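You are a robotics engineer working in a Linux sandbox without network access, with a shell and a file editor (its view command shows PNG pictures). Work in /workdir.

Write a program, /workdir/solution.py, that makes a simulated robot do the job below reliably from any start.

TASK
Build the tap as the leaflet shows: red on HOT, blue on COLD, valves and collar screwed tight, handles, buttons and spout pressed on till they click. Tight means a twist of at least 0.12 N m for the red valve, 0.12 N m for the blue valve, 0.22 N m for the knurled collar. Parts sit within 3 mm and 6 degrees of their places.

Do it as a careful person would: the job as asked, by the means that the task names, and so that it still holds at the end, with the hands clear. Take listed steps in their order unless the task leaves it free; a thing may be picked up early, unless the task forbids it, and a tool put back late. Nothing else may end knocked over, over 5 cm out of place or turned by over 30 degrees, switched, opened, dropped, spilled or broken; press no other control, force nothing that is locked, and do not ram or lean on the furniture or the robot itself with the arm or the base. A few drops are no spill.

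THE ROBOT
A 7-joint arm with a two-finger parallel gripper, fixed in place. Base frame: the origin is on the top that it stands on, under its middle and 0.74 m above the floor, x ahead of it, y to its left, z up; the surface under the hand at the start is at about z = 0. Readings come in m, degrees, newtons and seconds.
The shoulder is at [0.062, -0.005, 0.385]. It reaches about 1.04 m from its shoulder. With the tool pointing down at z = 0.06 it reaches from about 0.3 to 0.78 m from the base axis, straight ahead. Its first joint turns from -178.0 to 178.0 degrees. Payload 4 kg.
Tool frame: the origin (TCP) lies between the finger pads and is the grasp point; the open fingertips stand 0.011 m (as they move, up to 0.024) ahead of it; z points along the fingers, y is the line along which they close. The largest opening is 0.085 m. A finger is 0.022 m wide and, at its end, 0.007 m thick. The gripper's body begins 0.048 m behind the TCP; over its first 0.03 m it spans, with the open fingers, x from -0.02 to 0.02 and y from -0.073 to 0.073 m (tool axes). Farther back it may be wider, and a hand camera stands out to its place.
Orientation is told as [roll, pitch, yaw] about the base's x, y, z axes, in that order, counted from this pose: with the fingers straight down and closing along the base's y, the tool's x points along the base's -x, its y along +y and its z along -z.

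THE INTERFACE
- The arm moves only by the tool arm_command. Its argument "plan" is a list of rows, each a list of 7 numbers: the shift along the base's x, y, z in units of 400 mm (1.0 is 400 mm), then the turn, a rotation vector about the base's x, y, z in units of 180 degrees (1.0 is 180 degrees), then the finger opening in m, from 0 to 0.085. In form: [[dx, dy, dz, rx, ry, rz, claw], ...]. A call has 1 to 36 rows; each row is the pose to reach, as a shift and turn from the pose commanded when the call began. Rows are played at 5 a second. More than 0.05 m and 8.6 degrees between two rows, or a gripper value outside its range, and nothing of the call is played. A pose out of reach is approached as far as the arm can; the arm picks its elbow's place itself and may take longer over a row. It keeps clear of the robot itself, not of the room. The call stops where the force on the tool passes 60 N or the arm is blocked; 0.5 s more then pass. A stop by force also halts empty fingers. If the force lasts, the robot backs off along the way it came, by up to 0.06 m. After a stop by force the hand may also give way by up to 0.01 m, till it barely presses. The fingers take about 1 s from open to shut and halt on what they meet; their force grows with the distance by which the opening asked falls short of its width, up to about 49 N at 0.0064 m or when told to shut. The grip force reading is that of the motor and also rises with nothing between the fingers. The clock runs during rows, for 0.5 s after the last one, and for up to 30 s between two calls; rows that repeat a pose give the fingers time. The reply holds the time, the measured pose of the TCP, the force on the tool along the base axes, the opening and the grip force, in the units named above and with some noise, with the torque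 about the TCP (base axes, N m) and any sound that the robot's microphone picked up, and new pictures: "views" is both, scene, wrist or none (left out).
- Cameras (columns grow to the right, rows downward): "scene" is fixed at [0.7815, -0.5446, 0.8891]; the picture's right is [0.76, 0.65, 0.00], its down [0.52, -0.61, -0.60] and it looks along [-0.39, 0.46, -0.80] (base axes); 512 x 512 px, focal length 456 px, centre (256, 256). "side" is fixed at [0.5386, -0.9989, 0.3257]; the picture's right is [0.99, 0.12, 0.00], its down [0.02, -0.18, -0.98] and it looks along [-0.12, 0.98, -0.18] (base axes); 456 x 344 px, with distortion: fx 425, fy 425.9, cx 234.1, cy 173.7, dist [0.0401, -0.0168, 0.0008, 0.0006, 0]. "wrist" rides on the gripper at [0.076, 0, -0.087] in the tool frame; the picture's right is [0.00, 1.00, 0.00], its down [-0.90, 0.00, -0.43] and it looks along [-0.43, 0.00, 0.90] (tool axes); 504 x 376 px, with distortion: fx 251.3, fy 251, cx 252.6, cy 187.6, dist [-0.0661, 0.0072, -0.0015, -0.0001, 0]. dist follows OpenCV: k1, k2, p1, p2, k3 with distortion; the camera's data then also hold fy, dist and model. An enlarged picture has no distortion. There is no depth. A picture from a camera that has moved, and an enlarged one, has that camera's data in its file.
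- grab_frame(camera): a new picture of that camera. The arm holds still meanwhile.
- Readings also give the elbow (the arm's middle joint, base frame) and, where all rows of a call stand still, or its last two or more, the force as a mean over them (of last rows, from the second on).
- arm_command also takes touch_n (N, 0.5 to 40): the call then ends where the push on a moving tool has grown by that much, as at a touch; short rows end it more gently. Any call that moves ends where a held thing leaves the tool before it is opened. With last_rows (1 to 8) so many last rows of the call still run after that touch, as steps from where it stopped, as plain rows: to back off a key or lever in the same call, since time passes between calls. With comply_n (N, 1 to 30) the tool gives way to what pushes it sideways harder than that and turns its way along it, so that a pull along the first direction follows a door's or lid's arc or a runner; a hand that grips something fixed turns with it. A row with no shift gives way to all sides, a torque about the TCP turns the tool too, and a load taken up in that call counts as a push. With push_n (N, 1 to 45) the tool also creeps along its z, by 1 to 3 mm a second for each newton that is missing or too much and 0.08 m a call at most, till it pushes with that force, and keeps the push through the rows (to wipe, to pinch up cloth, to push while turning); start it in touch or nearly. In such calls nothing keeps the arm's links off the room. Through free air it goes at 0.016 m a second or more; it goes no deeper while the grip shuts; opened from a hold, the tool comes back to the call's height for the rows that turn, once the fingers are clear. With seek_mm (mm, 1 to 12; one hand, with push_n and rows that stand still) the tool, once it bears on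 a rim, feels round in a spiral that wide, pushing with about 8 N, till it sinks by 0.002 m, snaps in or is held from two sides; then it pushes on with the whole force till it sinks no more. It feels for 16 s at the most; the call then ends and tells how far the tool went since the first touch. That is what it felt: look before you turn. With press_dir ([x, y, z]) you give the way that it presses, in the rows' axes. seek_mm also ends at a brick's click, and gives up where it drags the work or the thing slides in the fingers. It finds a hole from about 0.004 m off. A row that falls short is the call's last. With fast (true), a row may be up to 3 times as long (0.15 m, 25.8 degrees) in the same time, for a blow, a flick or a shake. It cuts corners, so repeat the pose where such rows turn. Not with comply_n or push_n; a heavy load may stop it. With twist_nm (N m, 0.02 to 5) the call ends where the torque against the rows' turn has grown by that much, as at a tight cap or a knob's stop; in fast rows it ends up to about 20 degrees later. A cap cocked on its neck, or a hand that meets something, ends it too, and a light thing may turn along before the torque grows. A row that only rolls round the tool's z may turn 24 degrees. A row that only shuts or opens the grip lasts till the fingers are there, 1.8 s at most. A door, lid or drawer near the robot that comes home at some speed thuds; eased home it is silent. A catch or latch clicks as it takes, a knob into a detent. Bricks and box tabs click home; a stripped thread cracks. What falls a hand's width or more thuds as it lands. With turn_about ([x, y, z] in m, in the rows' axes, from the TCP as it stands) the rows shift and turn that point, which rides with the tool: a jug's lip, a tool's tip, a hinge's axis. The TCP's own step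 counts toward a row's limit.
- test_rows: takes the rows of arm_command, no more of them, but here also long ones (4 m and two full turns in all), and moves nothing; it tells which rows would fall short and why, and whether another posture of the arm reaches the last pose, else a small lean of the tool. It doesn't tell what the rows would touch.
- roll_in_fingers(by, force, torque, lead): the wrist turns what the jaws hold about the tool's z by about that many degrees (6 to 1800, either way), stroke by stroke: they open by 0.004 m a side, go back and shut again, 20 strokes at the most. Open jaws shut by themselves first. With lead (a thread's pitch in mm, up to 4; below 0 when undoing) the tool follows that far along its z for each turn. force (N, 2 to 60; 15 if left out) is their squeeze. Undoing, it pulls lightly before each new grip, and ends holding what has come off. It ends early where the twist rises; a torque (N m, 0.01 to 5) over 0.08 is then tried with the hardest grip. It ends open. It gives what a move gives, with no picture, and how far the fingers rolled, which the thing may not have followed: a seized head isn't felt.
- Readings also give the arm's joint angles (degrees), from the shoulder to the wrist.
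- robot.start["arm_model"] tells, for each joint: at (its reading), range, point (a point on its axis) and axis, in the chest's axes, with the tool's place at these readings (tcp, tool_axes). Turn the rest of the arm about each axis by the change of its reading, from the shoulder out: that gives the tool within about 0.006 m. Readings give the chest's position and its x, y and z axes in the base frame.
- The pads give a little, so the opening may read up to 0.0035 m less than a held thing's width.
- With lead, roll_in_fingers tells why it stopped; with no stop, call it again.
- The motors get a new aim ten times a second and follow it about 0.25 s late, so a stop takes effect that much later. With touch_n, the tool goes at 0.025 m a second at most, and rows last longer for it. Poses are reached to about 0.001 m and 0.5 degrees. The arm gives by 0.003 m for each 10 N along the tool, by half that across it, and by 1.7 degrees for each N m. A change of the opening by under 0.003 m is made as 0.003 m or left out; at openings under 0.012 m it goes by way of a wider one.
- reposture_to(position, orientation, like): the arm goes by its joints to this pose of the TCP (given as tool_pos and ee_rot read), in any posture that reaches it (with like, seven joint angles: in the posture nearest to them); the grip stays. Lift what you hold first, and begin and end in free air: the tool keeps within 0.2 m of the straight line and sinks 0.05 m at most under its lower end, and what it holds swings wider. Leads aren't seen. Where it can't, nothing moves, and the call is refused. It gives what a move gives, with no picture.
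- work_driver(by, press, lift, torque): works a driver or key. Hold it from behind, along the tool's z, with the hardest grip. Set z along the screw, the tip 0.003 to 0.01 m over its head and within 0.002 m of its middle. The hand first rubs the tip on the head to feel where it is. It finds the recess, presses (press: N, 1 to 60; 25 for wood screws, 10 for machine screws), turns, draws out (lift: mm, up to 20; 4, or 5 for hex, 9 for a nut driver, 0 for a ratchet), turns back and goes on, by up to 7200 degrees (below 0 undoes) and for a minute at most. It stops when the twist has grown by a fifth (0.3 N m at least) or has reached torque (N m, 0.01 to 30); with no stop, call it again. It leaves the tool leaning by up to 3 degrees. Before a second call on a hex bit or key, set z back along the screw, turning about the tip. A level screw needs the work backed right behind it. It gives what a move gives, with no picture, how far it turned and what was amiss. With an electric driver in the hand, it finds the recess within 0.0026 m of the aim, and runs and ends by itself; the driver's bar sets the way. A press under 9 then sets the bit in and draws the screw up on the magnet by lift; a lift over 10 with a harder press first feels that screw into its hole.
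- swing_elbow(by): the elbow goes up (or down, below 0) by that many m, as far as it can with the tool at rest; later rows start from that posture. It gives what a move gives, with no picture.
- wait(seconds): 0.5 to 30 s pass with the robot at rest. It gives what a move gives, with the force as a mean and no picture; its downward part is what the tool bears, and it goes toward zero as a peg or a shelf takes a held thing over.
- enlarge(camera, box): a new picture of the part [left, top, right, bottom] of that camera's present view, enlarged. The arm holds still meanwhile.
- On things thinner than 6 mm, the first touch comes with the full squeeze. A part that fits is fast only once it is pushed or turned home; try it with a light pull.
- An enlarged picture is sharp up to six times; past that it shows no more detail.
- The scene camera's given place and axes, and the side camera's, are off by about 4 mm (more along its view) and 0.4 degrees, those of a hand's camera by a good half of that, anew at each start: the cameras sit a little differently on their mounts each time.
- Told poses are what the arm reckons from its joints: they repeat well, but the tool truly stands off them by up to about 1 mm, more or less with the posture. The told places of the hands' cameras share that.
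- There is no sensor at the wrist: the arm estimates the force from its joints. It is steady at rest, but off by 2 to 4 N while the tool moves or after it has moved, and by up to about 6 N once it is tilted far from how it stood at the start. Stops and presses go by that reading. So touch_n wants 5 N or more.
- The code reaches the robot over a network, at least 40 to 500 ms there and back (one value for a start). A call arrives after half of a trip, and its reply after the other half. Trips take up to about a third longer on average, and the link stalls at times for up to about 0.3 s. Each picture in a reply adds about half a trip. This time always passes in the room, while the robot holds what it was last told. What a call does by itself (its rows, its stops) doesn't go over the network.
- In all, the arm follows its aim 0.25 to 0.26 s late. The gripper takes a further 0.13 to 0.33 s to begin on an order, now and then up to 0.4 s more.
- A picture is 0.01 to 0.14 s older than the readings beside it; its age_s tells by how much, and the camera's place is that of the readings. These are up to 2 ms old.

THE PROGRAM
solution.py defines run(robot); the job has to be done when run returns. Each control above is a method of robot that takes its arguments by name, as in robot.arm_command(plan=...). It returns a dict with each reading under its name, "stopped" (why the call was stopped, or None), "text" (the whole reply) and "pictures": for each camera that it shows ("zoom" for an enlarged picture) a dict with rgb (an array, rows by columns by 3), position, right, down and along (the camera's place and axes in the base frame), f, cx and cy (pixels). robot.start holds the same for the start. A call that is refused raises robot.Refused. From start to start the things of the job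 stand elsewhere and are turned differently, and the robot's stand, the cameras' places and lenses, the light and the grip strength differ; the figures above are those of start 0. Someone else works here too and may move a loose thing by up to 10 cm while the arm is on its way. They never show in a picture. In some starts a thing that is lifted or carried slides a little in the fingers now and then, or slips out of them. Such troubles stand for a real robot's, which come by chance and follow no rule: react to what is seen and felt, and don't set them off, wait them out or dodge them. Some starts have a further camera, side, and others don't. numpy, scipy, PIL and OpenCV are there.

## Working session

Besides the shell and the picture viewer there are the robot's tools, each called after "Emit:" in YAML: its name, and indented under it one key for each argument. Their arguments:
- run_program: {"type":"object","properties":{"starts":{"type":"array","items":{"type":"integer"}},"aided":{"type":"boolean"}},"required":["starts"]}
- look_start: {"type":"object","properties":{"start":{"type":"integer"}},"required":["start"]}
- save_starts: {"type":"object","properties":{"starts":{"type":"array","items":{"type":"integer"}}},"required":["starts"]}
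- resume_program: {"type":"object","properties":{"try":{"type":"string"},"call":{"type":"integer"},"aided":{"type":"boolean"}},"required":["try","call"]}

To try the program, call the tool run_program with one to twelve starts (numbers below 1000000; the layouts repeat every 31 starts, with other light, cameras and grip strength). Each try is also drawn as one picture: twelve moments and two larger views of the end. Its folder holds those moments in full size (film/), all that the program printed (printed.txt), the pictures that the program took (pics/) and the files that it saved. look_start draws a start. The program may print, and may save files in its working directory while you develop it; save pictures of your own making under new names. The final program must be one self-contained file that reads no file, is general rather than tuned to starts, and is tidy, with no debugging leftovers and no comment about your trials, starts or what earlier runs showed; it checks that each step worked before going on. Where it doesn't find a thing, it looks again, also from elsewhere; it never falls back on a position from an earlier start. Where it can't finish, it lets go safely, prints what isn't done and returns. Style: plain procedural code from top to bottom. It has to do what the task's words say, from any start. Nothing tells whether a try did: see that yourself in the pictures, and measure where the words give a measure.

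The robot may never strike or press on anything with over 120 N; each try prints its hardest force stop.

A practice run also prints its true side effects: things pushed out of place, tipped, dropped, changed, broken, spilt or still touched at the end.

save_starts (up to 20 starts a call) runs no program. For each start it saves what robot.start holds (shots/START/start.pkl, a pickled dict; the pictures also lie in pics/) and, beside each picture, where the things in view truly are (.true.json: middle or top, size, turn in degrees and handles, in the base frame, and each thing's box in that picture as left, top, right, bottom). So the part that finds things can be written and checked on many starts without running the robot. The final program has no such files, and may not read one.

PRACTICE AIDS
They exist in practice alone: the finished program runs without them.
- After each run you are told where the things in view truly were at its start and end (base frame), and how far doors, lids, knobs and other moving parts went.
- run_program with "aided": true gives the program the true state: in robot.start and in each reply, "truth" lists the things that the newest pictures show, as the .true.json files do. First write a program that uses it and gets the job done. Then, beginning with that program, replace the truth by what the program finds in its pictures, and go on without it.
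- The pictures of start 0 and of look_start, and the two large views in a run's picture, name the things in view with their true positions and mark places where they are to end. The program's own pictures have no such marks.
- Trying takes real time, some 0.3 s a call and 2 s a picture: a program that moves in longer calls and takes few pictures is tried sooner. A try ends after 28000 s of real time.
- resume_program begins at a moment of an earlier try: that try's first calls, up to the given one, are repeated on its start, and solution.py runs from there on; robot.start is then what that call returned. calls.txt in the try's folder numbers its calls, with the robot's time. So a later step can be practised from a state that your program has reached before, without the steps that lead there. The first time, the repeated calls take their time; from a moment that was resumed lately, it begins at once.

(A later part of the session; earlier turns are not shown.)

```bash
cd /workdir && grep -n "=== install" runs/053_start138/log.txt; awk '/=== install liner/,/=== install collar/' runs/053_start138/log.txt | cut -c1-200 | head -170
```

```text
88:[  48 c46  r92   cpu16 ] === install red valve on HOT
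249:[ 265 c105 r313  cpu49 ] === install blue valve on COLD
460:[ 514 c179 r504  cpu86 ] === install shroud on HOT
513:[ 548 c203 r531  cpu89 ] === install shroud on COLD
566:[ 575 c225 r553  cpu91 ] === install red handle on HOT
635:[ 616 c258 r583  cpu93 ] === install blue handle on COLD
691:[ 656 c285 r612  cpu95 ] === install red button on HOT
755:[ 698 c315 r642  cpu100] === install blue button on COLD
817:[ 737 c344 r670  cpu104] === install liner
1219:[1024 c497 r898  cpu174] === install collar
1277:[1179 c525 r1021 cpu178] === install spout
[ 737 c344 r670  cpu104] === install liner
[ 737 c344 r671  cpu105]   plan liner tool (-18.3 124.3 47.4 | yaw 30.8 tilt 15.0) camup -0.26 width 0.032 open 0.048 J [ 41.  47.   0. 103.  12.  43.  25.] 
[ 740 c345 r672  cpu105]    . arm_c 1 (90.1 0.0 176.3 | yaw 21.0 tilt 0.0) w47.6 F [-0.7 -0.1  0.1] J [29 44 10 85 -9 51 49]  
[ 740 c345 r672  cpu105]     route 2 0.02
[ 742 c346 r673  cpu105]    . arm_c 2 (90.1 -0.2 216.7 | yaw 21.0 tilt 0.0) w47.6 F [ 0.3  0.5 -1.3] J [29 41 10 83 -8 56 48]  
[ 742 c346 r673  cpu105]     route 2 0.02
[ 744 c347 r674  cpu105]    . repos 0 (-18.3 125.8 102.0 | yaw 30.8 tilt 14.9) w47.6 F [-0.4 -0.2  0.8] J [ 40  47  -1 103  12  43  24]  
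[ 745 c348 r674  cpu105]    . arm_c 1 (-18.6 124.4 101.9 | yaw 30.7 tilt 14.9) w47.6 F [-0.7  0.1  0.8] J [ 40  47  -1 103  12  43  24]  
[ 745 c349 r675  cpu105]       look [-0.2 -0.8 -1.4] [ 0.07 -0.   -0.03]
[ 745 c349 r675  cpu105]       fit #237 c349 edges 0.75 moved [-0.2  0.  -0.7] [-0.9 -0.3  0.3]
[ 745 c349 r675  cpu105]     like wrist liner 0.75 (-21.5 121.9 -0.8 | yaw -43.9 tilt 0.7)
[ 746 c350 r675  cpu105]    . arm_c 1 (-18.6 123.7 76.8 | yaw 31.1 tilt 15.7) w47.6 F [ 0.4 -0.3  0.5] J [ 41  50   0 103  14  41  23]  
[ 748 c351 r676  cpu105]    . arm_c 7 (-18.2 124.1 47.0 | yaw 31.1 tilt 15.7) w47.6 F [-0.2  0.   1.8] J [ 42  54   1 103  14  37  22] {'touch_n': 12} 
[ 749 c352 r677  cpu105]    . arm_c 1 (-18.3 124.2 46.8 | yaw 31.1 tilt 15.7) w30.8 F [-0.3 -0.2  2. ] J [ 42  54   1 103  14  37  22]  
[ 751 c353 r678  cpu105]    . arm_c 3 (-19.1 123.8 102.1 | yaw 31.1 tilt 15.7) w30.8 F [-0.4  1.  -0.1] J [ 41  47   0 103  13  44  24]  
[ 751 c353 r678  cpu105]     route 2 0.02
[ 752 c354 r679  cpu105]    . arm_c 2 (-19.1 124.1 142.6 | yaw 31.1 tilt 15.7) w30.8 F [-0.6  0.5 -1.4] J [ 40  42  -1 102  13  49  24]  
[ 752 c354 r679  cpu105]     route 2 0.02
[ 753 c355 r680  cpu105]    . repos 0 (3.2 1.7 159.2 | yaw 30.1 tilt 15.1) w30.8 F [-0.6  0.9 -0.1] J [26 44 -1 93 14 55 38]  
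[ 754 c356 r681  cpu105]    . arm_c 1 (3.3 2.0 159.3 | yaw 30.1 tilt 15.1) w30.8 F [-0.5  0.9 -0.1] J [26 44 -1 93 14 55 38]  
[ 754 c357 r681  cpu105]       look [-0.3 -1.1 -0.8] [0.04 0.07 0.02]
[ 754 c357 r681  cpu105]   hold before [ 9.1  0.  46.8] [-0.26  -0.001 -0.966]
[ 754 c358 r682  cpu105]       look [-0.3 -1.1 -0.8] [0.04 0.07 0.02]
[ 754 c358 r682  cpu105]       fit #239 c358 edges 0.56 moved [ 0.5 -0.3  2.1] [-0.1 -0.1  0. ]
[ 754 c358 r682  cpu106]       fit #241 c358 edges 0.20 moved [ 0.5  1.6 -0.6] [ 3.9 -1.  -0.1]
[ 754 c358 r682  cpu106]   hold [ 8.5  0.6 44.9] [-0.259 -0.002 -0.966]
[ 754 c358 r682  cpu106]       fit #242 c357 edges 0.52 moved [0.2 0.1 0. ] [0. 0. 0.]
[ 756 c359 r683  cpu106]    . arm_c 1 (2.5 1.8 131.8 | yaw 30.1 tilt 15.2) w30.8 F [-0.9  1.  -0.3] J [26 47 -1 93 15 51 37]  
[ 757 c360 r684  cpu106]    . arm_c 6 (3.7 2.3 122.6 | yaw 30.1 tilt 15.1) w30.8 F [-0.6  0.5  2.6] J [27 48  0 93 15 50 37] {'touch_n': 10} 
[ 757 c360 r684  cpu106]   LETGO liner (0.0 0.0 79.0 | yaw -45.0 tilt 0.0)
[ 759 c361 r685  cpu106]    . arm_c 1 (2.7 2.9 121.4 | yaw 30.1 tilt 15.1) w46.8 F [-0.7  0.2  0.9] J [27 48  0 94 15 50 37]  >> heard: thud
[ 760 c362 r686  cpu106]    . arm_c 3 (3.1 2.4 166.6 | yaw 30.1 tilt 15.0) w46.8 F [-1.2 -1.7  0.5] J [26 43 -1 92 14 55 38]  
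[ 761 c363 r686  cpu106]    . arm_c 1 (3.3 2.5 166.7 | yaw 30.1 tilt 15.0) w49.5 F [-1.1 -1.6  0.3] J [26 43 -1 92 14 56 38]  
[ 762 c364 r687  cpu106]    . arm_c 2 (0.2 0.9 160.4 | yaw 30.2 tilt 0.1) w49.5 F [0.  0.3 1.3] J [ 13  38  -9 104   8  38  48]  
[ 762 c365 r687  cpu106]       look [ 0.2 -0.4 -0.4] [ 0.11 -0.02  0.01]
[ 762 c365 r687  cpu106]       fit #243 c365 edges 0.60 moved [-0.2 -0.4  0. ] [0. 0. 0.]
[ 762 c365 r687  cpu106]       fit #244 c365 edges 0.05 moved [-0.2  0.3 -1. ] [-0.1 -0.1 -0.2]
[ 762 c365 r687  cpu106]     like wrist liner 0.05 (0.1 0.3 78.0 | yaw -45.2 tilt 0.2)
[ 762 c365 r687  cpu106]       fit #245 c365 edges 0.03 moved [-0.2  0.8 -1.4] [-0.8 -0.1 -0. ]
[ 762 c365 r687  cpu106]     like wrist liner 0.03 (0.3 0.5 80.6 | yaw -45.0 tilt 0.8)
[ 762 c365 r688  cpu106]       fit #246 c365 edges 0.05 moved [-0.1 -0.2  0.3] [ 0.4 -0.1 -0.1]
[ 762 c365 r688  cpu106]     like wrist liner 0.05 (-0.1 -0.0 76.3 | yaw -45.1 tilt 0.4)
[ 762 c365 r688  cpu106]   INSPECT liner (0.0 0.0 79.0 | yaw -45.0 tilt 0.0)
[ 762 c365 r688  cpu106]     route 2 0.02
[ 767 c366 r689  cpu106]    . repos 0 (0.6 0.9 159.9 | yaw 90.2 tilt 0.1) w49.5 F [0.6 0.4 0.7] J [ 18  38  -1 103   1  38 115]  
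[ 768 c367 r690  cpu106]    . arm_c 1 (0.1 -0.1 159.9 | yaw 90.1 tilt 0.1) w49.5 F [0.6 0.4 0.3] J [ 18  38  -1 104   1  38 115]  
[ 768 c368 r690  cpu106]       look [ 0.2 -0.5 -0.3] [ 0.08 -0.    0.  ]
[ 768 c368 r690  cpu106]       fit #247 c368 edges 0.65 moved [-0.3  0.1  0. ] [0. 0. 0.]
[ 768 c368 r690  cpu106]       fit #248 c368 edges 0.03 moved [-0.4  0.3 -0.7] [-0.3 -0.4 -0.1]
[ 768 c368 r690  cpu106]     like wrist liner 0.03 (-0.0 0.3 78.3 | yaw -45.1 tilt 0.5)
[ 768 c368 r690  cpu106]       fit #249 c368 edges 0.02 moved [-0.3  0.5 -0.8] [-0.   0.2 -0. ]
[ 768 c368 r690  cpu106]     like wrist liner 0.02 (0.1 0.6 81.2 | yaw -45.0 tilt 0.2)
[ 768 c368 r690  cpu106]       fit #250 c368 edges 0.03 moved [ 0.1 -0.   0.3] [0.1 0.  0. ]
[ 768 c368 r690  cpu106]     like wrist liner 0.03 (0.0 -0.1 76.3 | yaw -45.0 tilt 0.1)
[ 768 c368 r690  cpu106]   INSPECT liner (0.0 0.0 79.0 | yaw -45.0 tilt 0.0)
[ 768 c368 r691  cpu106]     route 2 0.02
[ 771 c369 r692  cpu106]    . repos 0 (0.5 0.8 160.3 | yaw 120.1 tilt 0.1) w49.5 F [-0.8  0.1  0.7] J [ 19  38   0 104   0  38 145]  
[ 771 c370 r692  cpu106]    . arm_c 1 (-0.3 0.2 160.2 | yaw 120.0 tilt 0.1) w49.5 F [-0.9  0.4  1.1] J [ 19  38   0 104   0  38 145]  
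[ 771 c371 r692  cpu106]       look [ 0.3  0.3 -0.1] [ 0.07 -0.02 -0.03]
[ 771 c371 r693  cpu107]       fit #251 c371 edges 0.64 moved [-0.1 -0.   0. ] [0. 0. 0.]
[ 771 c371 r693  cpu107]       fit #252 c371 edges 0.02 moved [ 0.2 -0.3  0.3] [ 0.   0.3 -0. ]
[ 771 c371 r693  cpu107]     like wrist liner 0.02 (-0.2 -0.3 79.3 | yaw -45.0 tilt 0.3)
[ 771 c371 r693  cpu107]       fit #253 c371 edges 0.09 moved [-0.4  0.1 -0.3] [0.4 0.9 0.2]
[ 771 c371 r693  cpu107]     like wrist liner 0.09 (-0.3 0.6 81.7 | yaw -44.8 tilt 1.0)
[ 771 c371 r693  cpu107]       fit #254 c371 edges 0.04 moved [-0.5  0.2 -1. ] [-0.3 -0.8  0.1]
[ 771 c371 r693  cpu107]     like wrist liner 0.04 (-0.2 0.3 75.0 | yaw -44.9 tilt 0.8)
[ 771 c371 r693  cpu107]   INSPECT liner (0.0 0.0 79.0 | yaw -45.0 tilt 0.0)
[ 771 c371 r693  cpu107] PRINT liner: it is not on its column
[ 773 c372 r693  cpu107]    . arm_c 3 (-0.6 0.3 240.8 | yaw 120.0 tilt 0.1) w49.5 F [-0.2 -0.2 -0.5] J [ 19  30   0  99   0  51 146]  
[ 775 c373 r694  cpu107]    . arm_c 1 (-0.6 0.3 240.7 | yaw 120.0 tilt 0.1) w85.0 F [-0.1 -0.2 -0.4] J [ 19  30   0  99   0  51 146]  
[ 775 c373 r694  cpu107]   FIND AGAIN liner
[ 775 c373 r694  cpu107]   PIN liner [ 0.  0. 95.]
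[ 775 c373 r694  cpu107]     route 2 0.02
[ 783 c374 r698  cpu107]    . repos 0 (31.8 -13.5 237.8 | yaw -25.0 tilt 0.1) w85.0 F [-1.1  0.4  0.5] J [19 34  0 92  0 54  0]  
[ 784 c375 r698  cpu107]    . arm_c 1 (31.8 -13.6 237.8 | yaw -25.0 tilt 0.1) w85.0 F [-1.2  0.4  0.5] J [19 34  0 92  0 54  0]  
[ 784 c376 r698  cpu107]       look [-1.1 -1.  -0.7] [0.03 0.01 0.04]
[ 784 c376 r699  cpu107]     route 2 0.02
[ 789 c377 r701  cpu107]    . repos 0 (14.6 32.4 237.7 | yaw 65.0 tilt 0.3) w85.0 F [0.1 0.6 0.7] J [22 30 -2 99  2 50 84]  
[ 790 c378 r701  cpu107]    . arm_c 1 (14.1 31.2 238.8 | yaw 64.9 tilt 0.3) w85.0 F [0.2 1.  0.6] J [22 30 -2 99  2 50 84]  
[ 790 c379 r702  cpu107]       look [-0.  -0.7 -0.5] [ 0.05  0.06 -0.01]
[ 790 c379 r711  cpu114]       fit #256 c376 edges 0.14 moved [-0.3  0.5 -0.1] [0.2 0.1 0.7]
[ 790 c379 r712  cpu114]     like wrist liner 0.14 (-8.8 -19.0 12.7 | yaw -4.5 tilt 82.2)
[ 790 c379 r712  cpu115]       fit #258 c376 edges 0.21 moved [ 0.3  0.1 -0.1] [-0.   0.  -1.7]
[ 790 c379 r712  cpu115]     like wrist liner 0.16 (-14.1 -47.1 12.7 | yaw 170.1 tilt 82.0)
[ 790 c379 r712  cpu115]       fit #260 c376 edges 0.05 moved [-1.1  1.3 -0.2] [ 0.  -0.   0.2]
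[ 790 c379 r712  cpu115]     like wrist liner 0.05 (-27.8 -23.0 12.6 | yaw 66.9 tilt 82.0)
[ 790 c379 r712  cpu115]       fit #262 c376 edges 0.15 moved [-1.4  1.4  0. ] [-0.1 -0.1  0.1]
[ 790 c379 r712  cpu115]     like wrist liner 0.15 (-10.8 -31.1 31.2 | yaw -44.2 tilt 179.9)
[ 790 c379 r712  cpu115]       fit #264 c376 edges 0.05 moved [-1.8  1.3 -0.1] [-0. -0. -0.]
[ 790 c379 r712  cpu115]     like wrist liner 0.05 (-11.2 -24.4 -0.1 | yaw -41.3 tilt 0.0)
[ 790 c379 r712  cpu115]       fit #266 c376 edges 0.37 moved [-0.3  0.2 -0.7] [-2.7  0.9  0.5]
[ 790 c379 r712  cpu115]     like wrist liner 0.15 (2.7 3.2 52.3 | yaw -49.8 tilt 10.2)
[ 790 c379 r712  cpu115]       fit #268 c376 edges 0.28 moved [ 0.1  0.5 -1.4] [ 1.5  0.5 -2.1]
[ 790 c379 r712  cpu115]     like wrist liner 0.15 (-5.2 4.7 55.8 | yaw 51.4 tilt 17.6)
[ 790 c379 r712  cpu115]       fit #270 c376 edges 0.37 moved [ 0.1  0.2 -0.6] [6.8 3.3 0.7]
[ 790 c379 r712  cpu115]     like wrist liner 0.15 (1.3 5.0 92.5 | yaw -5.6 tilt 161.1)
[ 790 c379 r713  cpu115]       fit #272 c376 edges 0.42 moved [-0.6  0.1  0. ] [ 2.6 -1.9 -1.4]
[ 790 c379 r713  cpu115]     like wrist liner 0.15 (5.6 -2.5 98.0 | yaw -101.6 tilt 159.4)
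[ 790 c379 r713  cpu116]       fit #274 c376 edges 0.27 moved [-0.9 -1.2  0. ] [-0.5  3.8 -1.7]
[ 790 c379 r713  cpu116]     like wrist liner 0.15 (1.5 -13.2 65.4 | yaw -173.8 tilt 33.5)
[ 790 c379 r713  cpu116]   PINNED liner None 
[ 790 c381 r719  cpu117]       match liner 0.50 (-115.0 -131.5 0.0 | yaw -44.3 tilt 0.0)
[ 790 c382 r720  cpu118]       match liner 0.35 (-602.9 275.8 12.8 | yaw -29.3 tilt 82.0)
[ 790 c382 r720  cpu118]   PIN liner [-115. -131.   16.]
[ 790 c382 r720  cpu118]     route 2 0.02
[ 806 c383 r723  cpu118]    . repos 0 (-90.8 -155.8 159.6 | yaw -47.5 tilt 0.1) w85.0 F [ 0.2  0.2 -0.1] J [ -3  40   0 100   0  41   0]  
[ 807 c384 r723  cpu118]    . arm_c 1 (-91.1 -156.8 158.6 | yaw -47.5 tilt 0.1) w85.0 F [-0.1  0.1  0.5] J [ -3  40   0 100   0  41   0]  
[ 807 c385 r724  cpu118]       look [-1.6 -0.7 -0.7] [ 0.13  0.04 -0.02]
[ 807 c385 r724  cpu118]     route 2 0.02
[ 812 c386 r726  cpu118]    . repos 0 (-89.4 -107.5 159.1 | yaw 42.4 tilt 0.3) w85.0 F [ 0.4 -0.5 -0.9] J [  0  37  -2 107   1  36  84]  
[ 813 c387 r726  cpu118]    . arm_c 1 (-89.4 -107.4 158.9 | yaw 42.4 tilt 0.2) w85.0 F [ 0.5 -0.6 -0.8] J [  0  37  -2 106   1  36  84]  
[ 813 c388 r727  cpu118]       look [ 0.2 -1.3 -0.7] [0.03 0.03 0.05]
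[ 813 c388 r734  cpu124]       fit #276 c385 edges 0.32 moved [-0.1  0.8  0. ] [ 0.2 -0.2  0.2]
[ 813 c388 r734  cpu124]     like wrist liner 0.32 (-83.8 -128.0 12.9 | yaw -89.1 tilt 82.3)
[ 813 c388 r734  cpu125]       fit #278 c385 edges 0.12 moved [ 1.2  0.4 -0.4] [ 0.   0.1 -1.9]
[ 813 c388 r734  cpu125]     like wrist liner 0.12 (-121.6 -142.3 12.3 | yaw -178.2 tilt 81.9)
[ 813 c388 r734  cpu125]       fit #280 c385 edges 0.11 moved [-0.7  0.2  0.1] [-0.1  0.   0.1]
[ 813 c388 r734  cpu125]     like wrist liner 0.11 (-128.4 -126.3 31.3 | yaw -50.2 tilt 179.9)
[ 813 c388 r734  cpu125]       fit #282 c385 edges 0.12 moved [-1.5 -1.2 -0. ] [-0.   1.   0.2]
[ 813 c388 r734  cpu125]     like wrist liner 0.12 (-118.3 -111.9 13.0 | yaw 48.9 tilt 83.0)
[ 813 c388 r734  cpu125]       fit #284 c385 edges 0.12 moved [-1.   0.2 -0.7] [-0.2 -0.2  0.8]
[ 813 c388 r734  cpu125]     like wrist liner 0.12 (-121.7 -111.5 12.0 | yaw -4.5 tilt 81.7)
[ 813 c388 r734  cpu125]       fit #286 c385 edges 0.29 moved [ 0.2 -0.6  0.4] [ 0.3 -1.6 -3.9]
[ 813 c388 r734  cpu125]     like wrist liner 0.29 (-83.0 -126.3 -4.5 | yaw -90.6 tilt 69.3)
[ 813 c388 r734  cpu125]       fit #288 c385 edges 0.52 moved [ 0.2 -1.5 -0.2] [1.  0.2 0.1]
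[ 813 c388 r734  cpu125]     like wrist liner 0.20 (-135.2 -127.8 14.5 | yaw 69.2 tilt 170.3)
[ 813 c388 r734  cpu125]       fit #290 c385 edges 0.00 moved [0. 0. 0.] [0. 0. 0.]
[ 813 c388 r734  cpu125]     like wrist liner 0.00 (-128.6 -126.7 -19.4 | yaw -100.3 tilt 15.5)
[ 813 c388 r734  cpu125]       fit #292 c385 edges 0.19 moved [ 0.5 -0.6  0.6] [ 3.2 -1.8 -1.9]
[ 813 c388 r735  cpu125]     like wrist liner 0.19 (-121.6 -122.7 -16.2 | yaw 79.9 tilt 50.7)
[ 813 c388 r735  cpu125]       fit #294 c385 edges 0.74 moved [-1.9  2.4 -0.2] [9.3 0.2 1.5]
[ 813 c388 r735  cpu125]     like wrist liner 0.74 (-61.9 -115.5 31.0 | yaw -100.0 tilt 179.5)
[ 813 c388 r735  cpu125]   PINNED liner (array([ -61.8, -115.4,   15.4]), '(-61.9 -115.5 31.0 | yaw -100.0 tilt 179.5)') 
[ 813 c388 r748  cpu137]   plan liner tool (-55.4 -113.2 38.7 | yaw 20.2 tilt 30.0) camup -0.50 width 0.0258 open 0.041800000000000004 J [17. 59.  0. 81. 24. 64. 32.] detour
[ 834 c389 r756  cpu137]    . arm_c 1 (-89.3 -107.4 158.9 | yaw 42.4 tilt 0.2) w42.1 F [ 0.5 -0.6 -0.8] J [  0  37  -2 106   1  36  84]  
[ 834 c389 r756  cpu137]     route 2 0.02
[ 838 c390 r757  cpu137]    . repos 0 (-55.3 -112.0 93.6 | yaw 20.1 tilt 30.0) w42.1 F [-0.8 -1.3  0.2] J [18 59  1 81 23 64 32]  
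[ 839 c391 r758  cpu137]    . arm_c 1 (-55.2 -113.6 93.4 | yaw 20.1 tilt 30.0) w42.1 F [-1.2 -1.3  0.1] J [18 59  1 81 23 64 32]  
[ 839 c392 r758  cpu137]       look [-0.4 -1.1 -1.2] [0.11 0.03 0.04]
[ 839 c392 r758  cpu138]       fit #295 c392 edges 0.82 moved [-0.7 -0.7 -0.7] [-1.3 -0.2  0.7]
[ 839 c392 r758  cpu138]     like wrist liner 0.79 (-62.0 -115.2 30.3 | yaw -102.2 tilt 179.1)
[ 840 c393 r759  cpu138]    . arm_c 1 (-54.9 -113.1 67.8 | yaw 17.3 tilt 31.0) w42.1 F [-1.2 -0.3 -0.9] J [18 62  2 79 23 63 30]  
[ 841 c394 r759  cpu138]    . arm_c 6 (-55.1 -112.9 37.4 | yaw 17.4 tilt 31.0) w42.1 F [-0.3 -0.1 -0.6] J [18 66  2 78 23 61 29] {'touch_n': 12} 
[ 843 c395 r761  cpu138]    . arm_c 1 (-55.2 -112.8 37.6 | yaw 17.4 tilt 30.9) w25.4 F [-0.3 -0.1 -0.4] J [18 66  2 78 23 61 29]  
[ 845 c396 r762  cpu138]    . arm_c 3 (-55.7 -112.5 93.5 | yaw 17.4 tilt 30.9) w25.4 F [-0.5 -0.5 -0.7] J [18 60  1 80 23 65 30]  
[ 845 c396 r763  cpu139]     route 3 0.02
[ 848 c397 r766  cpu139]    . repos 0 (-50.9 -113.5 94.1 | yaw 28.0 tilt 26.2) w25.4 F [-0.7  0.9 -0.8] J [ 9 62  1 70  6 73 58]  
[ 850 c398 r768  cpu139]    . repos 0 (-22.3 -125.7 113.9 | yaw 34.9 tilt 28.3) w25.4 F [-2.4  0.6 -0.4] J [-2 64 -1 61 -9 82 85]  
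[ 852 c399 r769  cpu139]    . repos 0 (-13.7 -137.4 86.4 | yaw 40.8 tilt 43.2) w25.4 F [-0.4  1.7  0.5] J [-11  75   0  51 -26  90 113]  
[ 855 c400 r771  cpu139]    . repos 0 (-9.1 -170.4 78.0 | yaw 64.4 tilt 59.7) w25.4 F [ 1.3  3.9 -0.4] J [-21  85  -3  42 -40  97 140]  
[ 855 c401 r772  cpu139]    . arm_c 1 (-10.0 -171.1 78.3 | yaw 64.4 tilt 59.6) w25.4 F [ 0.3  4.4 -0.4] J [-21  85  -3  41 -40  98 140]  
[ 855 c401 r772  cpu139]   hold before [-2.5 -0.  10. ] [ 0.502 -0.002  0.865]
[ 855 c402 r772  cpu139]       look [ 0.8 -0.1 -0.3] [ 0.08 -0.02  0.01]
[ 855 c402 r772  cpu139]       fit #296 c402 edges 0.33 moved [ 0.3 -0.3 -1.3] [ 2.   0.7 -0.2]
[ 855 c402 r772  cpu139]       fit #297 c402 edges 0.36 moved [0.2 0.2 1.8] [1.3 0.1 0.4]
[ 855 c402 r772  cpu139]   hold [-2.5 -0.  10. ] [ 0.502 -0.002  0.865]
[ 857 c403 r773  cpu139]    . arm_c 2 (-8.9 -170.7 38.2 | yaw 64.5 tilt 59.7) w25.4 F [ 0.3  3.3 -0.1] J [-21  90  -3  37 -40  97 140]  
[ 860 c404 r775  cpu139]    . arm_c 10 (-9.9 -171.2 23.0 | yaw 64.3 tilt 59.7) w25.4 F [0.2 2.9 2. ] J [-21  92  -3  34 -39  97 140] {'touch_n': 6} >> stopped in row 10: the force on the tool changed 
[ 860 c404 r775  cpu139]   LETGO liner (-6.8 -164.5 15.8 | yaw -25.1 tilt 90.2)
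[ 861 c405 r776  cpu139]    . arm_c 1 (-9.9 -171.2 22.9 | yaw 64.4 tilt 59.7) w41.3 F [0.7 3.1 1.3] J [-21  92  -3  34 -39  97 140]  
[ 862 c406 r777  cpu139]    . arm_c 3 (-9.9 -171.2 78.2 | yaw 64.3 tilt 59.5) w41.3 F [-0.1  2.3 -0.8] J [-22  85  -4  42 -39  97 140]  
[ 862 c406 r777  cpu139]   PIN liner [  -0. -150.   16.]
[ 864 c407 r777  cpu139]    . arm_c 1 (-9.7 -171.1 78.0 | yaw 64.3 tilt 59.6) w84.6 F [ 0.   2.3 -0.6] J [-22  85  -4  41 -39  97 140]  
[ 864 c407 r777  cpu139]     route 2 0.02
[ 872 c408 r781  cpu139]    . repos 0 (27.3 -171.4 159.9 | yaw -39.9 tilt 0.3) w84.6 F [-0.5 -0.2  0. ] J [ 4 50  0 77  0 53  0]  
[ 873 c409 r781  cpu139]    . arm_c 1 (27.0 -172.3 159.5 | yaw -39.9 tilt 0.3) w84.6 F [-0.7  0.   0.3] J [ 4 50  0 77  0 53  0]  
[ 873 c410 r781  cpu139]       look [-1.2 -0.9 -0.6] [0.04 0.01 0.02]
[ 873 c410 r782  cpu140]     route 2 0.02
[ 878 c411 r784  cpu140]    . repos 0 (21.8 -123.0 159.7 | yaw 49.9 tilt 0.2) w84.6 F [ 0.1 -0.2 -0.3] J [ 7 46 -2 86  2 48 84]  
[ 879 c412 r784  cpu140]    . arm_c 1 (21.8 -122.9 159.5 | yaw 49.9 tilt 0.2) w84.6 F [ 0.2 -0.2 -0.3] J [ 7 46 -2 86  2 48 84]  
```

```bash
cd /workdir && cat src/c_things.py; sed -n 1,140p src/d_arm.py
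```

```text
# ---------------------------------------------------------------- things

ROUND = range(0, 360, 15)


def resting(mesh, tilt, yaw):
    """Pose of a mesh that is tipped by that much and rests with its middle over the origin."""
    pose = turn(Z, yaw) @ tilt @ shift(-middle_of(mesh))
    return shift(0, 0, -carry(pose, mesh['faces'])[..., 2].min()) @ pose


def new_thing(name, mesh, rough, paint, step, reach, rests):
    """step and reach tell how finely and how far round a patch of its paint a thing is looked for."""
    return SimpleNamespace(name=name, kind=name, mesh=mesh, rough=rough, paint=paint, step=step * MM, reach=reach * MM,
                           rests=rests, tumbles=[], points=surface_points(rough, min(step, 6) * MM), pose=None,
                           size=norm(np.ptp(mesh['faces'], axis=(0, 1))), last_seen=None, done=False)


def new_fixtures():
    board, rack, holder = wood_mesh(280, 100, 20), wood_mesh(120, 40, 16), wood_mesh(50, 50, 32)
    sheet, half_round = leaflet_mesh(), [turn(Z, yaw) for yaw in range(0, 180, 12)]
    return (new_thing('tap', joined(body_mesh(32), board), joined(body_mesh(10), board), BRASS, 7, 70, half_round),
            new_thing('leaflet', sheet, sheet, PAPER, 8, 110, [turn(Z, yaw) for yaw in range(-32, 33, 4)]),
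            new_thing('rack', rack, rack, WOOD, 5, 50, half_round),
            new_thing('holder', holder, holder, WOOD, 4, 30, half_round))


def waist(centre, width, depth, turns, across=X, cost=0, span=(0, 0)):
    """Places to grip, repeated round a part's axis.

    depth is how far the pads reach below the centre; span tells from where to where along the axis they can bear.
    """
    bearing = centre + Z * np.linspace(*span, 6)[:, None]
    return [SimpleNamespace(centre=carry(pose, centre) * MM, bearing=carry(pose, bearing) * MM,
                            across=carry(pose, across), width=width * MM, depth=depth * MM, cost=cost)
            for pose in (turn(Z, degrees) for degrees in turns)]


def ends(length, depth):
    """Places to grip a part that lies on its side from end to end."""
    return waist((0, 0, length / 2), length, depth, [0], Z, 1) + waist((0, 0, length / 2), length, depth, [0], -Z, 1)


def waists_of(kind):
    if kind == 'valve':
        return (waist((0, 0, 33), 27.7, 10, range(0, 360, 60), span=(-13, -3)) + ends(56, 5.5)
                + waist((0, 0, 33), 24, 10, range(30, 360, 60), span=(-13, -3))
                + waist((0, 0, 45), 7.8, 9, range(0, 360, 30), cost=3, span=(-10, 10))
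                + waist((0, 0, 7), 18.8, 9, range(0, 360, 30), cost=3, span=(-5, 10)))
    if kind == 'handle':
        return (waist((0, 0, 14), 58, 9, range(0, 360, 90)) + waist((0, 24, 14), 11.7, 8, range(0, 360, 90))
                + waist((0, 24, 14), 11.7, 8, range(0, 360, 90), -X))
    if kind == 'spout':
        along = [place for pose in map(spout_line, (40, 120, 150, 180, 210, 240)) for way in (1, -1)
                 for place in waist(pose[:3, 3] / MM, 22, 8, [0], way * pose[:3, 1], 4)]
        return (waist((0, -3, 106), 21, 15, [0]) + waist((0, -3, 106), 21, 15, [0], -X, 1)
                + waist((0, -4.8, 115), 21, 12, [0], X, 1) + waist((0, -4.8, 115), 21, 12, [0], -X, 2)
                + waist((0, 0, 75), 21, 8, ROUND, cost=3, span=(-10, 10)) + along)
    height, width, depth, span, length = {
        'shroud': (10, 37, 7, (-10, 4), 20),
        'button': (10, 19, 4.5, (-4.5, 3.5), 16),
        'liner': (27, 32, 4.5, (-4, 4), 31.2),
        'collar': (17, 42.8, 7.5, (-17, 6), 24.2)}[kind]
    deeper = {'button': waist((0, 0, 10), 19, 8, ROUND, cost=0.5, span=span),
              'liner': waist((0, 0, 10), 25.8, 8, ROUND, span=(-10, 8))}.get(kind, [])
    return waist((0, 0, height), width, depth, ROUND, span=span) + deeper + ends(length, 4.5 if kind == 'button' else 7)


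def new_part(kind, paint, x):
    """landing is the height at which a part comes to rest on the tap, home that at which it is fast."""
    make, step, reach, period, tilts, landing, home = {
        'valve': (valve_mesh, 3, 33, 60, [(X, 90), (X, 0)], 55, 50),
        'shroud': (shroud_mesh, 2.5, 20, 15, [(X, 0), (X, 90), (X, 180)], 70, 70),
        'handle': (handle_mesh, 3, 33, 90, [(X, 0), (X, 180), (X, 27), (X, 153)], 94.8, 93),
        'button': (button_mesh, 2, 12, 15, [(X, 0), (X, 90), (X, 50), (X, 180)], 112, 110),
        'liner': (liner_mesh, 2.5, 20, 15, [(X, 0), (X, 82), (X, 180)], 79, 60),
        'collar': (collar_mesh, 2.5, 25, 15, [(X, 0), (X, 90), (X, 180)], 75.2, 70.5),
        'spout': (spout_mesh, 5, 90, 360, [(X, 3), (Y, 90), (Y, -90)], 57, 54)}[kind]
    mesh = make(paint, 32)
    solid = valve_mesh(paint, 32, 0) if kind == 'valve' else mesh
    rests = [[resting(solid, turn(axis, tilt), yaw) for yaw in range(0, 360 if tilt % 180 else period, 15)]
             for axis, tilt in tilts]
    if kind == 'spout':
        rests[0] = [shift(0, 0, 4 * MM) @ rest for rest in rests[0]]
    name = {RED: 'red ', BLUE: 'blue '}.get(paint, '') + kind + {-90: ' on HOT', 0: '', 90: ' on COLD'}[x]
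    part = new_thing(name, mesh, make(paint, 12), paint, step, reach, rests[0])
    part.kind, part.solid, part.period, part.tumbles = kind, solid, period, sum(rests[1:], [])
    part.x, part.landing, part.home = x * MM, landing * MM, home * MM
    part.spins = {'handle': (0, 90, 180, 270), 'button': (0, 180) if paint == RED else (0,),
                  'spout': (0,)}.get(kind, ROUND)
    part.waists = waists_of(kind)
    return part


def new_parts():
    """The parts in the order of the leaflet."""
    return [new_part(*part) for part in (
        ('valve', RED, -90), ('valve', BLUE, 90), ('shroud', BRASS, -90), ('shroud', BRASS, 90),
        ('handle', RED, -90), ('handle', BLUE, 90), ('button', RED, -90), ('button', BLUE, 90),
        ('liner', WHITE, 0), ('collar', BRASS, 0), ('spout', BRASS, 0))]


def attitudes(part):
    """Poses of a part with its middle at the origin, turned every way in steps of about 20 degrees."""
    return [turn(Z, yaw) @ turn(X, tilt) @ turn(Z, spin) @ shift(-middle_of(part.mesh)) for tilt in range(0, 181, 18)
            for yaw in np.linspace(0, 360, max(round(18 * math.sin(math.radians(tilt))), 1), endpoint=False)
            for spin in np.linspace(0, part.period, round(part.period / 22), endpoint=False)]


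def centre_of(thing, pose=None):
    return carry(thing.pose if pose is None else pose, middle_of(thing.mesh))


# ---------------------------------------------------------------- the arm

class Mishap(Exception):
    """A step did not go as it should."""


now = SimpleNamespace()

SHOULDER = np.array([0.06, 0, 0.3847])
UPPER_ARM, FOREARM, HAND = 0.4207, 0.3144, 0.3093
JOINT_LOW = np.array([-165, -120, -1, 12, -165, -110, -160])
JOINT_HIGH = np.array([165, 120, 1, 142, 165, 110, 160])
MARGIN = 0.02
LEVERS = np.radians([0.9, 0.9, 0.6, 0.65, 0.35, 0.35, 0.13])
CORNERS = np.array(list(itertools.product((0, 1), repeat=3)))[:, None]
STAND = surface_points(joined(block((-105, 125), (-130, 227), (0, 102), PLAIN),
                              block((5, 115), (-55, 55), (100, 450), PLAIN),
                              block((-90, -20), (140, 210), (100, 900), PLAIN)), 12 * MM)


def tool_pose(joints):
    a, b, c, d, e, f, g = joints
    upper = shift(SHOULDER) @ turn(Z, a) @ shift(0, -0.0117, 0) @ turn(Y, b) @ turn(Z, -c)
    fore = upper @ shift(0, 0.0127, UPPER_ARM) @ turn(Y, d) @ turn(Z, -e)
    return fore @ shift(0, 0, FOREARM) @ turn(Y, f) @ turn(Z, 180 - g) @ shift(0, 0, HAND)


def postures(tool):
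    """The sets of joint angles that reach a pose with the elbow straight up and with room to spare."""
    wrist = tool[:3, 3] - HAND * tool[:3, 2] - SHOULDER
    bend = math.acos(np.clip((wrist @ wrist - UPPER_ARM ** 2 - FOREARM ** 2) / (2 * UPPER_ARM * FOREARM), -1, 1))
    lean = (math.atan2(math.hypot(*wrist[:2]), wrist[2])
            - math.atan2(FOREARM * math.sin(bend), UPPER_ARM + FOREARM * math.cos(bend)))
    a, b, d = heading(wrist), math.degrees(lean), math.degrees(bend)
    rest = (turn(Z, a) @ turn(Y, b + d))[:3, :3].T @ tool[:3, :3]
    e, f, g = -heading(rest[:, 2]), math.degrees(math.acos(np.clip(rest[2, 2], -1, 1))), heading(rest[2])
    both = wrapped(np.array([[a, b, 0, d, e, f, g], [a, b, 0, d, e + 180, -f, g + 180]]))
    return list(both[((both > JOINT_LOW) & (both < JOINT_HIGH)).all(1)])


def joint_span(start, end):
    return np.abs(end - start).max()


def nearest_posture(joints, tool):
    return min(postures(tool), key=lambda other: joint_span(joints, other), default=None)


def can_stay_in(joints, tool):
    """Whether a pose can be reached in a posture like this one."""
    return any(joint_span(joints, other) < 80 for other in postures(tool))


def fingertip(opening):
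    """How far the fingertips stand ahead of the grasp point."""
    return math.sqrt(0.0575 ** 2 - (opening / 2 - 0.0066) ** 2) - 0.0338


def arm_boxes(joints, opening):
    """Low and high corners of boxes in the tool's frame: fingers, gripper, camera, wrist, forearm and elbow."""
    w, t = opening / 2 / MM, fingertip(opening) / MM
    finger = [((-11, w, t - 38), (11, w + 7, t)), ((-11, w + 7, t - 38), (11, w + 14, t - 6)),
              ((-17, w, -48), (17, w + 34, t - 37)), ((-22, w + 6, -48), (22, 64 + w / 4, max(t - 59, -47)))]
    other = [((low[0], -high[1], low[2]), (high[0], -low[1], high[2])) for low, high in finger]
    body = [((-22, -64 - w / 4, -98), (22, 64 + w / 4, -47)), ((-60, -48, -170), (42, 48, -78)),
            ((35, -20, -126), (105, 20, -76)), ((30, -52, -170), (80, 52, -134)), ((-52, -52, -365), (52, 52, -170))]
    forearm = (turn(Y, joints[5]) @ turn(Z, 180 - joints[6]))[2, :3]
    links = [-Z * HAND / MM - forearm * along + [[-half], [half]] for along, half in ((100, 55), (200, 55), (314, 70))]
    return np.array(finger + other + body + links) * MM


def present_boxes(joints):
    """The arm's boxes, and after them those of the part that it holds."""
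    pieces = np.array_split(carry(now.hold, now.held.points), 1 + int(now.held.size / 0.04)) if now.held else []
    return np.array([*arm_boxes(joints, now.width), *[(piece.min(0), piece.max(0)) for piece in pieces]])


def known_things(*left_out):
    return [thing for thing in now.things
            if thing.pose is not None and thing is not now.held and all(thing is not other for other in left_out)]


def obstacles(*left_out):
    return np.concatenate([STAND] + [carry(thing.pose, thing.points) for thing in known_things(*left_out)])


def clearance(tool, boxes, points, enough):
    """Distance from boxes that ride on the tool to the nearest point, up to enough."""
    local = tool[:3, :3].T @ (points - tool[:3, 3]).T
    for group in (boxes[:8], boxes[8:13], boxes[13:]):
        low, high = group[:, 0, :, None], group[:, 1, :, None]
        near = local[:, ((local > low.min(0) - enough) & (local < high.max(0) + enough)).all(0)]
        outside = np.maximum(np.maximum(low - near, near - high), 0)
        enough = min(enough, math.sqrt((outside ** 2).sum(1).min(initial=1)))
    return enough


def headroom(tool, boxes):
    """Height of the boxes over the table; nothing, where they leave the space round the tap."""
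    corners = carry(tool, boxes[:, 0] + CORNERS * (boxes[:, 1] - boxes[:, 0]))
    if now.tap.pose is not None and (carry(inverse(now.tap.pose), corners)[..., :2] > (0.68, 0.46)).any():
        return 0
    return corners[..., 2].min()


def take_readings(reply):
    now.tool = shift(reply['tool_pos'])
    now.tool[:3, :3] = Rotation.from_euler('xyz', reply['ee_rot'], degrees=True).as_matrix() * [-1, 1, -1]
    now.joints, now.force = np.array(reply['joint angles']), np.array(reply['force'])
    now.width, now.stop = min(reply['gripper_width'], 0.085), reply['stopped']
    for sound in re.findall('snap|click|pop', str(reply.get('heard'))):
        now.clicked = sound != 'pop'


def miss(goal):
    """How far the fingers are from where they would be in that pose."""
    return norm(goal[:3, 3] - now.tool[:3, 3]) + 0.03 * math.radians(norm(turn_between(now.tool, goal)))


def command(control, aim=None, **arguments):
    """Call a control. Rows count from the pose last commanded, so that is kept track of as now.aim."""
    try:
        take_readings(getattr(now.robot, control)(**arguments))
    except now.robot.Refused as refusal:
        raise Mishap(f'{control} was refused: {refusal}')
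    if aim is None or now.stop or miss(aim) > 3 * MM:
        now.aim, now.aim_weight = now.tool, 0
    else:
        now.aim_weight = 8 if control == 'reposture_to' else now.aim_weight + 1
        now.aim = shift((now.tool[:3, 3] - aim[:3, 3]) / now.aim_weight) @ aim


def stand_still():
    command('arm_command', now.aim, plan=[[0, 0, 0, 0, 0, 0, now.opening]])


def push_down(force, **options):
    """Open fingers spread a little under the load, and are left so lest they drag what they bear on."""
```

```bash
cd /workdir && sed -n 140,260p src/d_arm.py; grep -n "def liner_mesh" -A8 src/a_geo.py; grep -n "def column_mesh" -A12 src/a_geo.py; grep -n "def seats" -A16 src/f_plan.py
```

```text
    """Open fingers spread a little under the load, and are left so lest they drag what they bear on."""
    command('arm_command', plan=[[0, 0, 0, 0, 0, 0, now.opening]] * 12, push_n=force, press_dir=[0, 0, -1], **options)
    if now.opening:
        now.opening = now.width


def set_fingers(opening):
    if abs(opening - now.opening) > MM:
        now.opening = float(min(opening, 0.085))
        stand_still()


def move(goal, step=0.04, **options):
    """Move the hand along a straight line. It may be stopped by a touch that is asked for, but by nothing else."""
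    slide, spin = goal[:3, 3] - now.aim[:3, 3], turn_between(now.aim, goal)
    count = min(36, 1 + int(max(norm(slide) / step, norm(spin) / 8)))
    shares = np.arange(1, count + 1)[:, None] / count
    plan = np.c_[shares * slide / 0.4, shares * spin / 180, 0 * shares + now.opening]
    command('arm_command', goal, plan=plan.tolist(), **options)
    if now.stop and not options:
        raise Mishap(now.stop)


def lifted(pose, height):
    return shift(0, 0, height) @ pose


def settle(goal):
    for _ in range(3):
        move(goal)
        if miss(goal) < MM:
            return
    if miss(goal) > 3 * MM:
        raise Mishap('the hand does not get to its place')


def ease_off():
    """Raise the hand till it hardly presses."""
    for _ in range(3):
        if now.force[2] > 6:
            move(lifted(now.aim, (now.force[2] - 3) * 0.3 * MM))


def line_is_clear(start, end, joints, points):
    """Whether the hand can go straight without coming much nearer to anything than it is at the start."""
    boxes, slide, spin = present_boxes(joints), end[:3, 3] - start[:3, 3], turn_between(start, end)
    needed = clearance(start, boxes, points, 12 * MM) - 2 * MM
    for share in np.linspace(0, 1, 2 + int(norm(slide) / 0.01 + norm(spin) / 3))[1:]:
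        tool = shift(share * slide) @ turn_about(start[:3, 3], spin, share) @ start
        if clearance(tool, boxes, points, 12 * MM) < needed or headroom(tool, boxes) <= 0:
            return False
    return True


def swing_top(start, end, points, margin):
    """How high the hand gets in a swing between two postures; infinite if it comes that near to anything."""
    way, top = np.linspace(start, end, 2 + int(np.abs(end - start) @ LEVERS / (1.25 * margin))), 0
    for joints in [*way[::-4], *way]:
        tool, boxes = tool_pose(joints), present_boxes(joints)
        if headroom(tool, boxes) < 0.03 or clearance(tool, boxes, points, margin) < margin:
            return math.inf
        top = max(top, tool[2, 3])
    return top


def can_swing(start, end, points, margin):
    return swing_top(start, end, points, margin) < math.inf


def ways_out(tool, joints, points, margin=MARGIN):
    """Poses in the open, with their joint angles, to which the hand can back straight off; the nearest first."""
    if can_swing(joints, joints, points, margin):
        yield tool, joints
    slants = [unit(rise * Z + side) for rise in (1.5, 0.3) for side in circle(8)]
    for distance in (0.04, 0.08, 0.14, 0.2):
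        for way in (Z, -tool[:3, 2], *slants):
            pose = shift(distance * way) @ tool
            nearest = nearest_posture(joints, pose)
            if (nearest is not None and can_swing(nearest, nearest, points, margin)
                    and line_is_clear(tool, pose, joints, points)):
                yield pose, nearest
                break


def has_way_out(tool, joints, points):
    return any(ways_out(tool, joints, points))


def back_off():
    for pose, _ in ways_out(now.tool, now.joints, obstacles()):
        if miss(pose) > 0.06:
            return move(pose)


def spread_fingers(opening):
    """Set the empty fingers, at a distance from whatever they would meet."""
    if clearance(now.tool, arm_boxes(now.joints, opening), obstacles(), 3 * MM) < 3 * MM and opening > now.opening:
        back_off()
    set_fingers(opening)


def swing_at_once(joints, halvings=3):
    """Go to these joint angles in one call or, where the arm refuses that, by halves."""
    tool = tool_pose(joints)
    orientation = Rotation.from_matrix(tool[:3, :3] * [-1, 1, -1]).as_euler('xyz', degrees=True)
    try:
        command('reposture_to', tool, position=tool[:3, 3].tolist(), orientation=orientation.tolist(),
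                like=joints.tolist())
    except Mishap:
        if not halvings:
            return move(tool)
        swing_at_once((now.joints + joints) / 2, halvings - 1)
        swing_at_once(joints, halvings - 1)
    if now.stop:
        raise Mishap(now.stop)


def swing(end):
    """Go to these joint angles, all joints together, in stages that tip a held part only a little."""
    downs = [tool_pose(joints)[2, :3] for joints in np.linspace(now.joints, end, 12)]
    tipping = sum(angle_between(a, b) for a, b in zip(downs, downs[1:])) if now.held else 0
164:def liner_mesh(_, facets):
165-    outside = painted(WHITE, (10.8, 0), (12.9, 0), (12.9, 22.6), (16, 22.6), (16, 31.2), (12.1, 31.2))
166-    return turned(outside + painted(PLAIN, (10.8, 30.15), (10.8, 0)), facets)
167-
168-
169-def collar_mesh(_, facets):
170-    outside = painted(BRASS, (11, 21), (17.5, 21), (17.5, 0), (21.4, 0), (21.4, 23.6), (20.8, 24.2), (12.2, 24.2))
171-    return turned(outside + painted(PLAIN, (11, 22.9), (11, 21)), facets)
172-
190:def column_mesh(x, facets):
191-    side = [(26, 20), (26, 24), (18.45, 29), (18.45, 68.8), (18, 70), (11.25, 70), (10.05, 68.7), (10.05, 50)]
192-    middle = [(20, 20), (20, 69.3), (19.4, 70), (17.1, 70), (17.1, 80.8), (16.3, 82), (14.2, 82), (13, 81), (13, 50)]
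193-    return placed(turned(painted(BRASS, (0, 20), *(side if x else middle), (0, 50)), facets), shift(x * MM, 0, 0))
194-
195-
196-def body_mesh(facets):
197-    pipes = [placed(turned(painted(BRASS, (9, 18), (9, 73)), facets), shift(0, 0, 35 * MM) @ turn(Y, side))
198-             for side in (-90, 90)]
199-    return joined(*pipes, *[column_mesh(x, facets) for x in (-90, 0, 90)])
200-
201-
202-def labels_mesh():
62:def seats(part):
63-    """The poses in which a part may come to rest on the tap, and how far over them it hovers first."""
64-    poses = [now.tap.pose @ shift(part.x, 0, part.landing) @ turn(Z, spin) for spin in part.spins]
65-    return poses, stack_top(part) + 0.03 - part.landing
66-
67-
68-def choose_put(part, hold, width, targets, rise, start, others):
69-    """The best of some poses to put a part in that is held in this way, and its cost."""
70-    def judge(option):
71-        target, tool, joints = option
72-        fall = np.clip(1.5 * MM - headroom(tool, arm_boxes(joints, width)), 0, 8 * MM)
73-        target, tool = lifted(target, fall), lifted(tool, fall)
74-        cost, opening = finger_room(tool, joints, width, rise, carry(target, part.points), others, way_off(part, tool))
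75-        return cost + fall / (2 * MM), SimpleNamespace(target=target, joints=joints, opening=opening, rise=rise)
76-
77-    options = []
78-    for target in targets:
```

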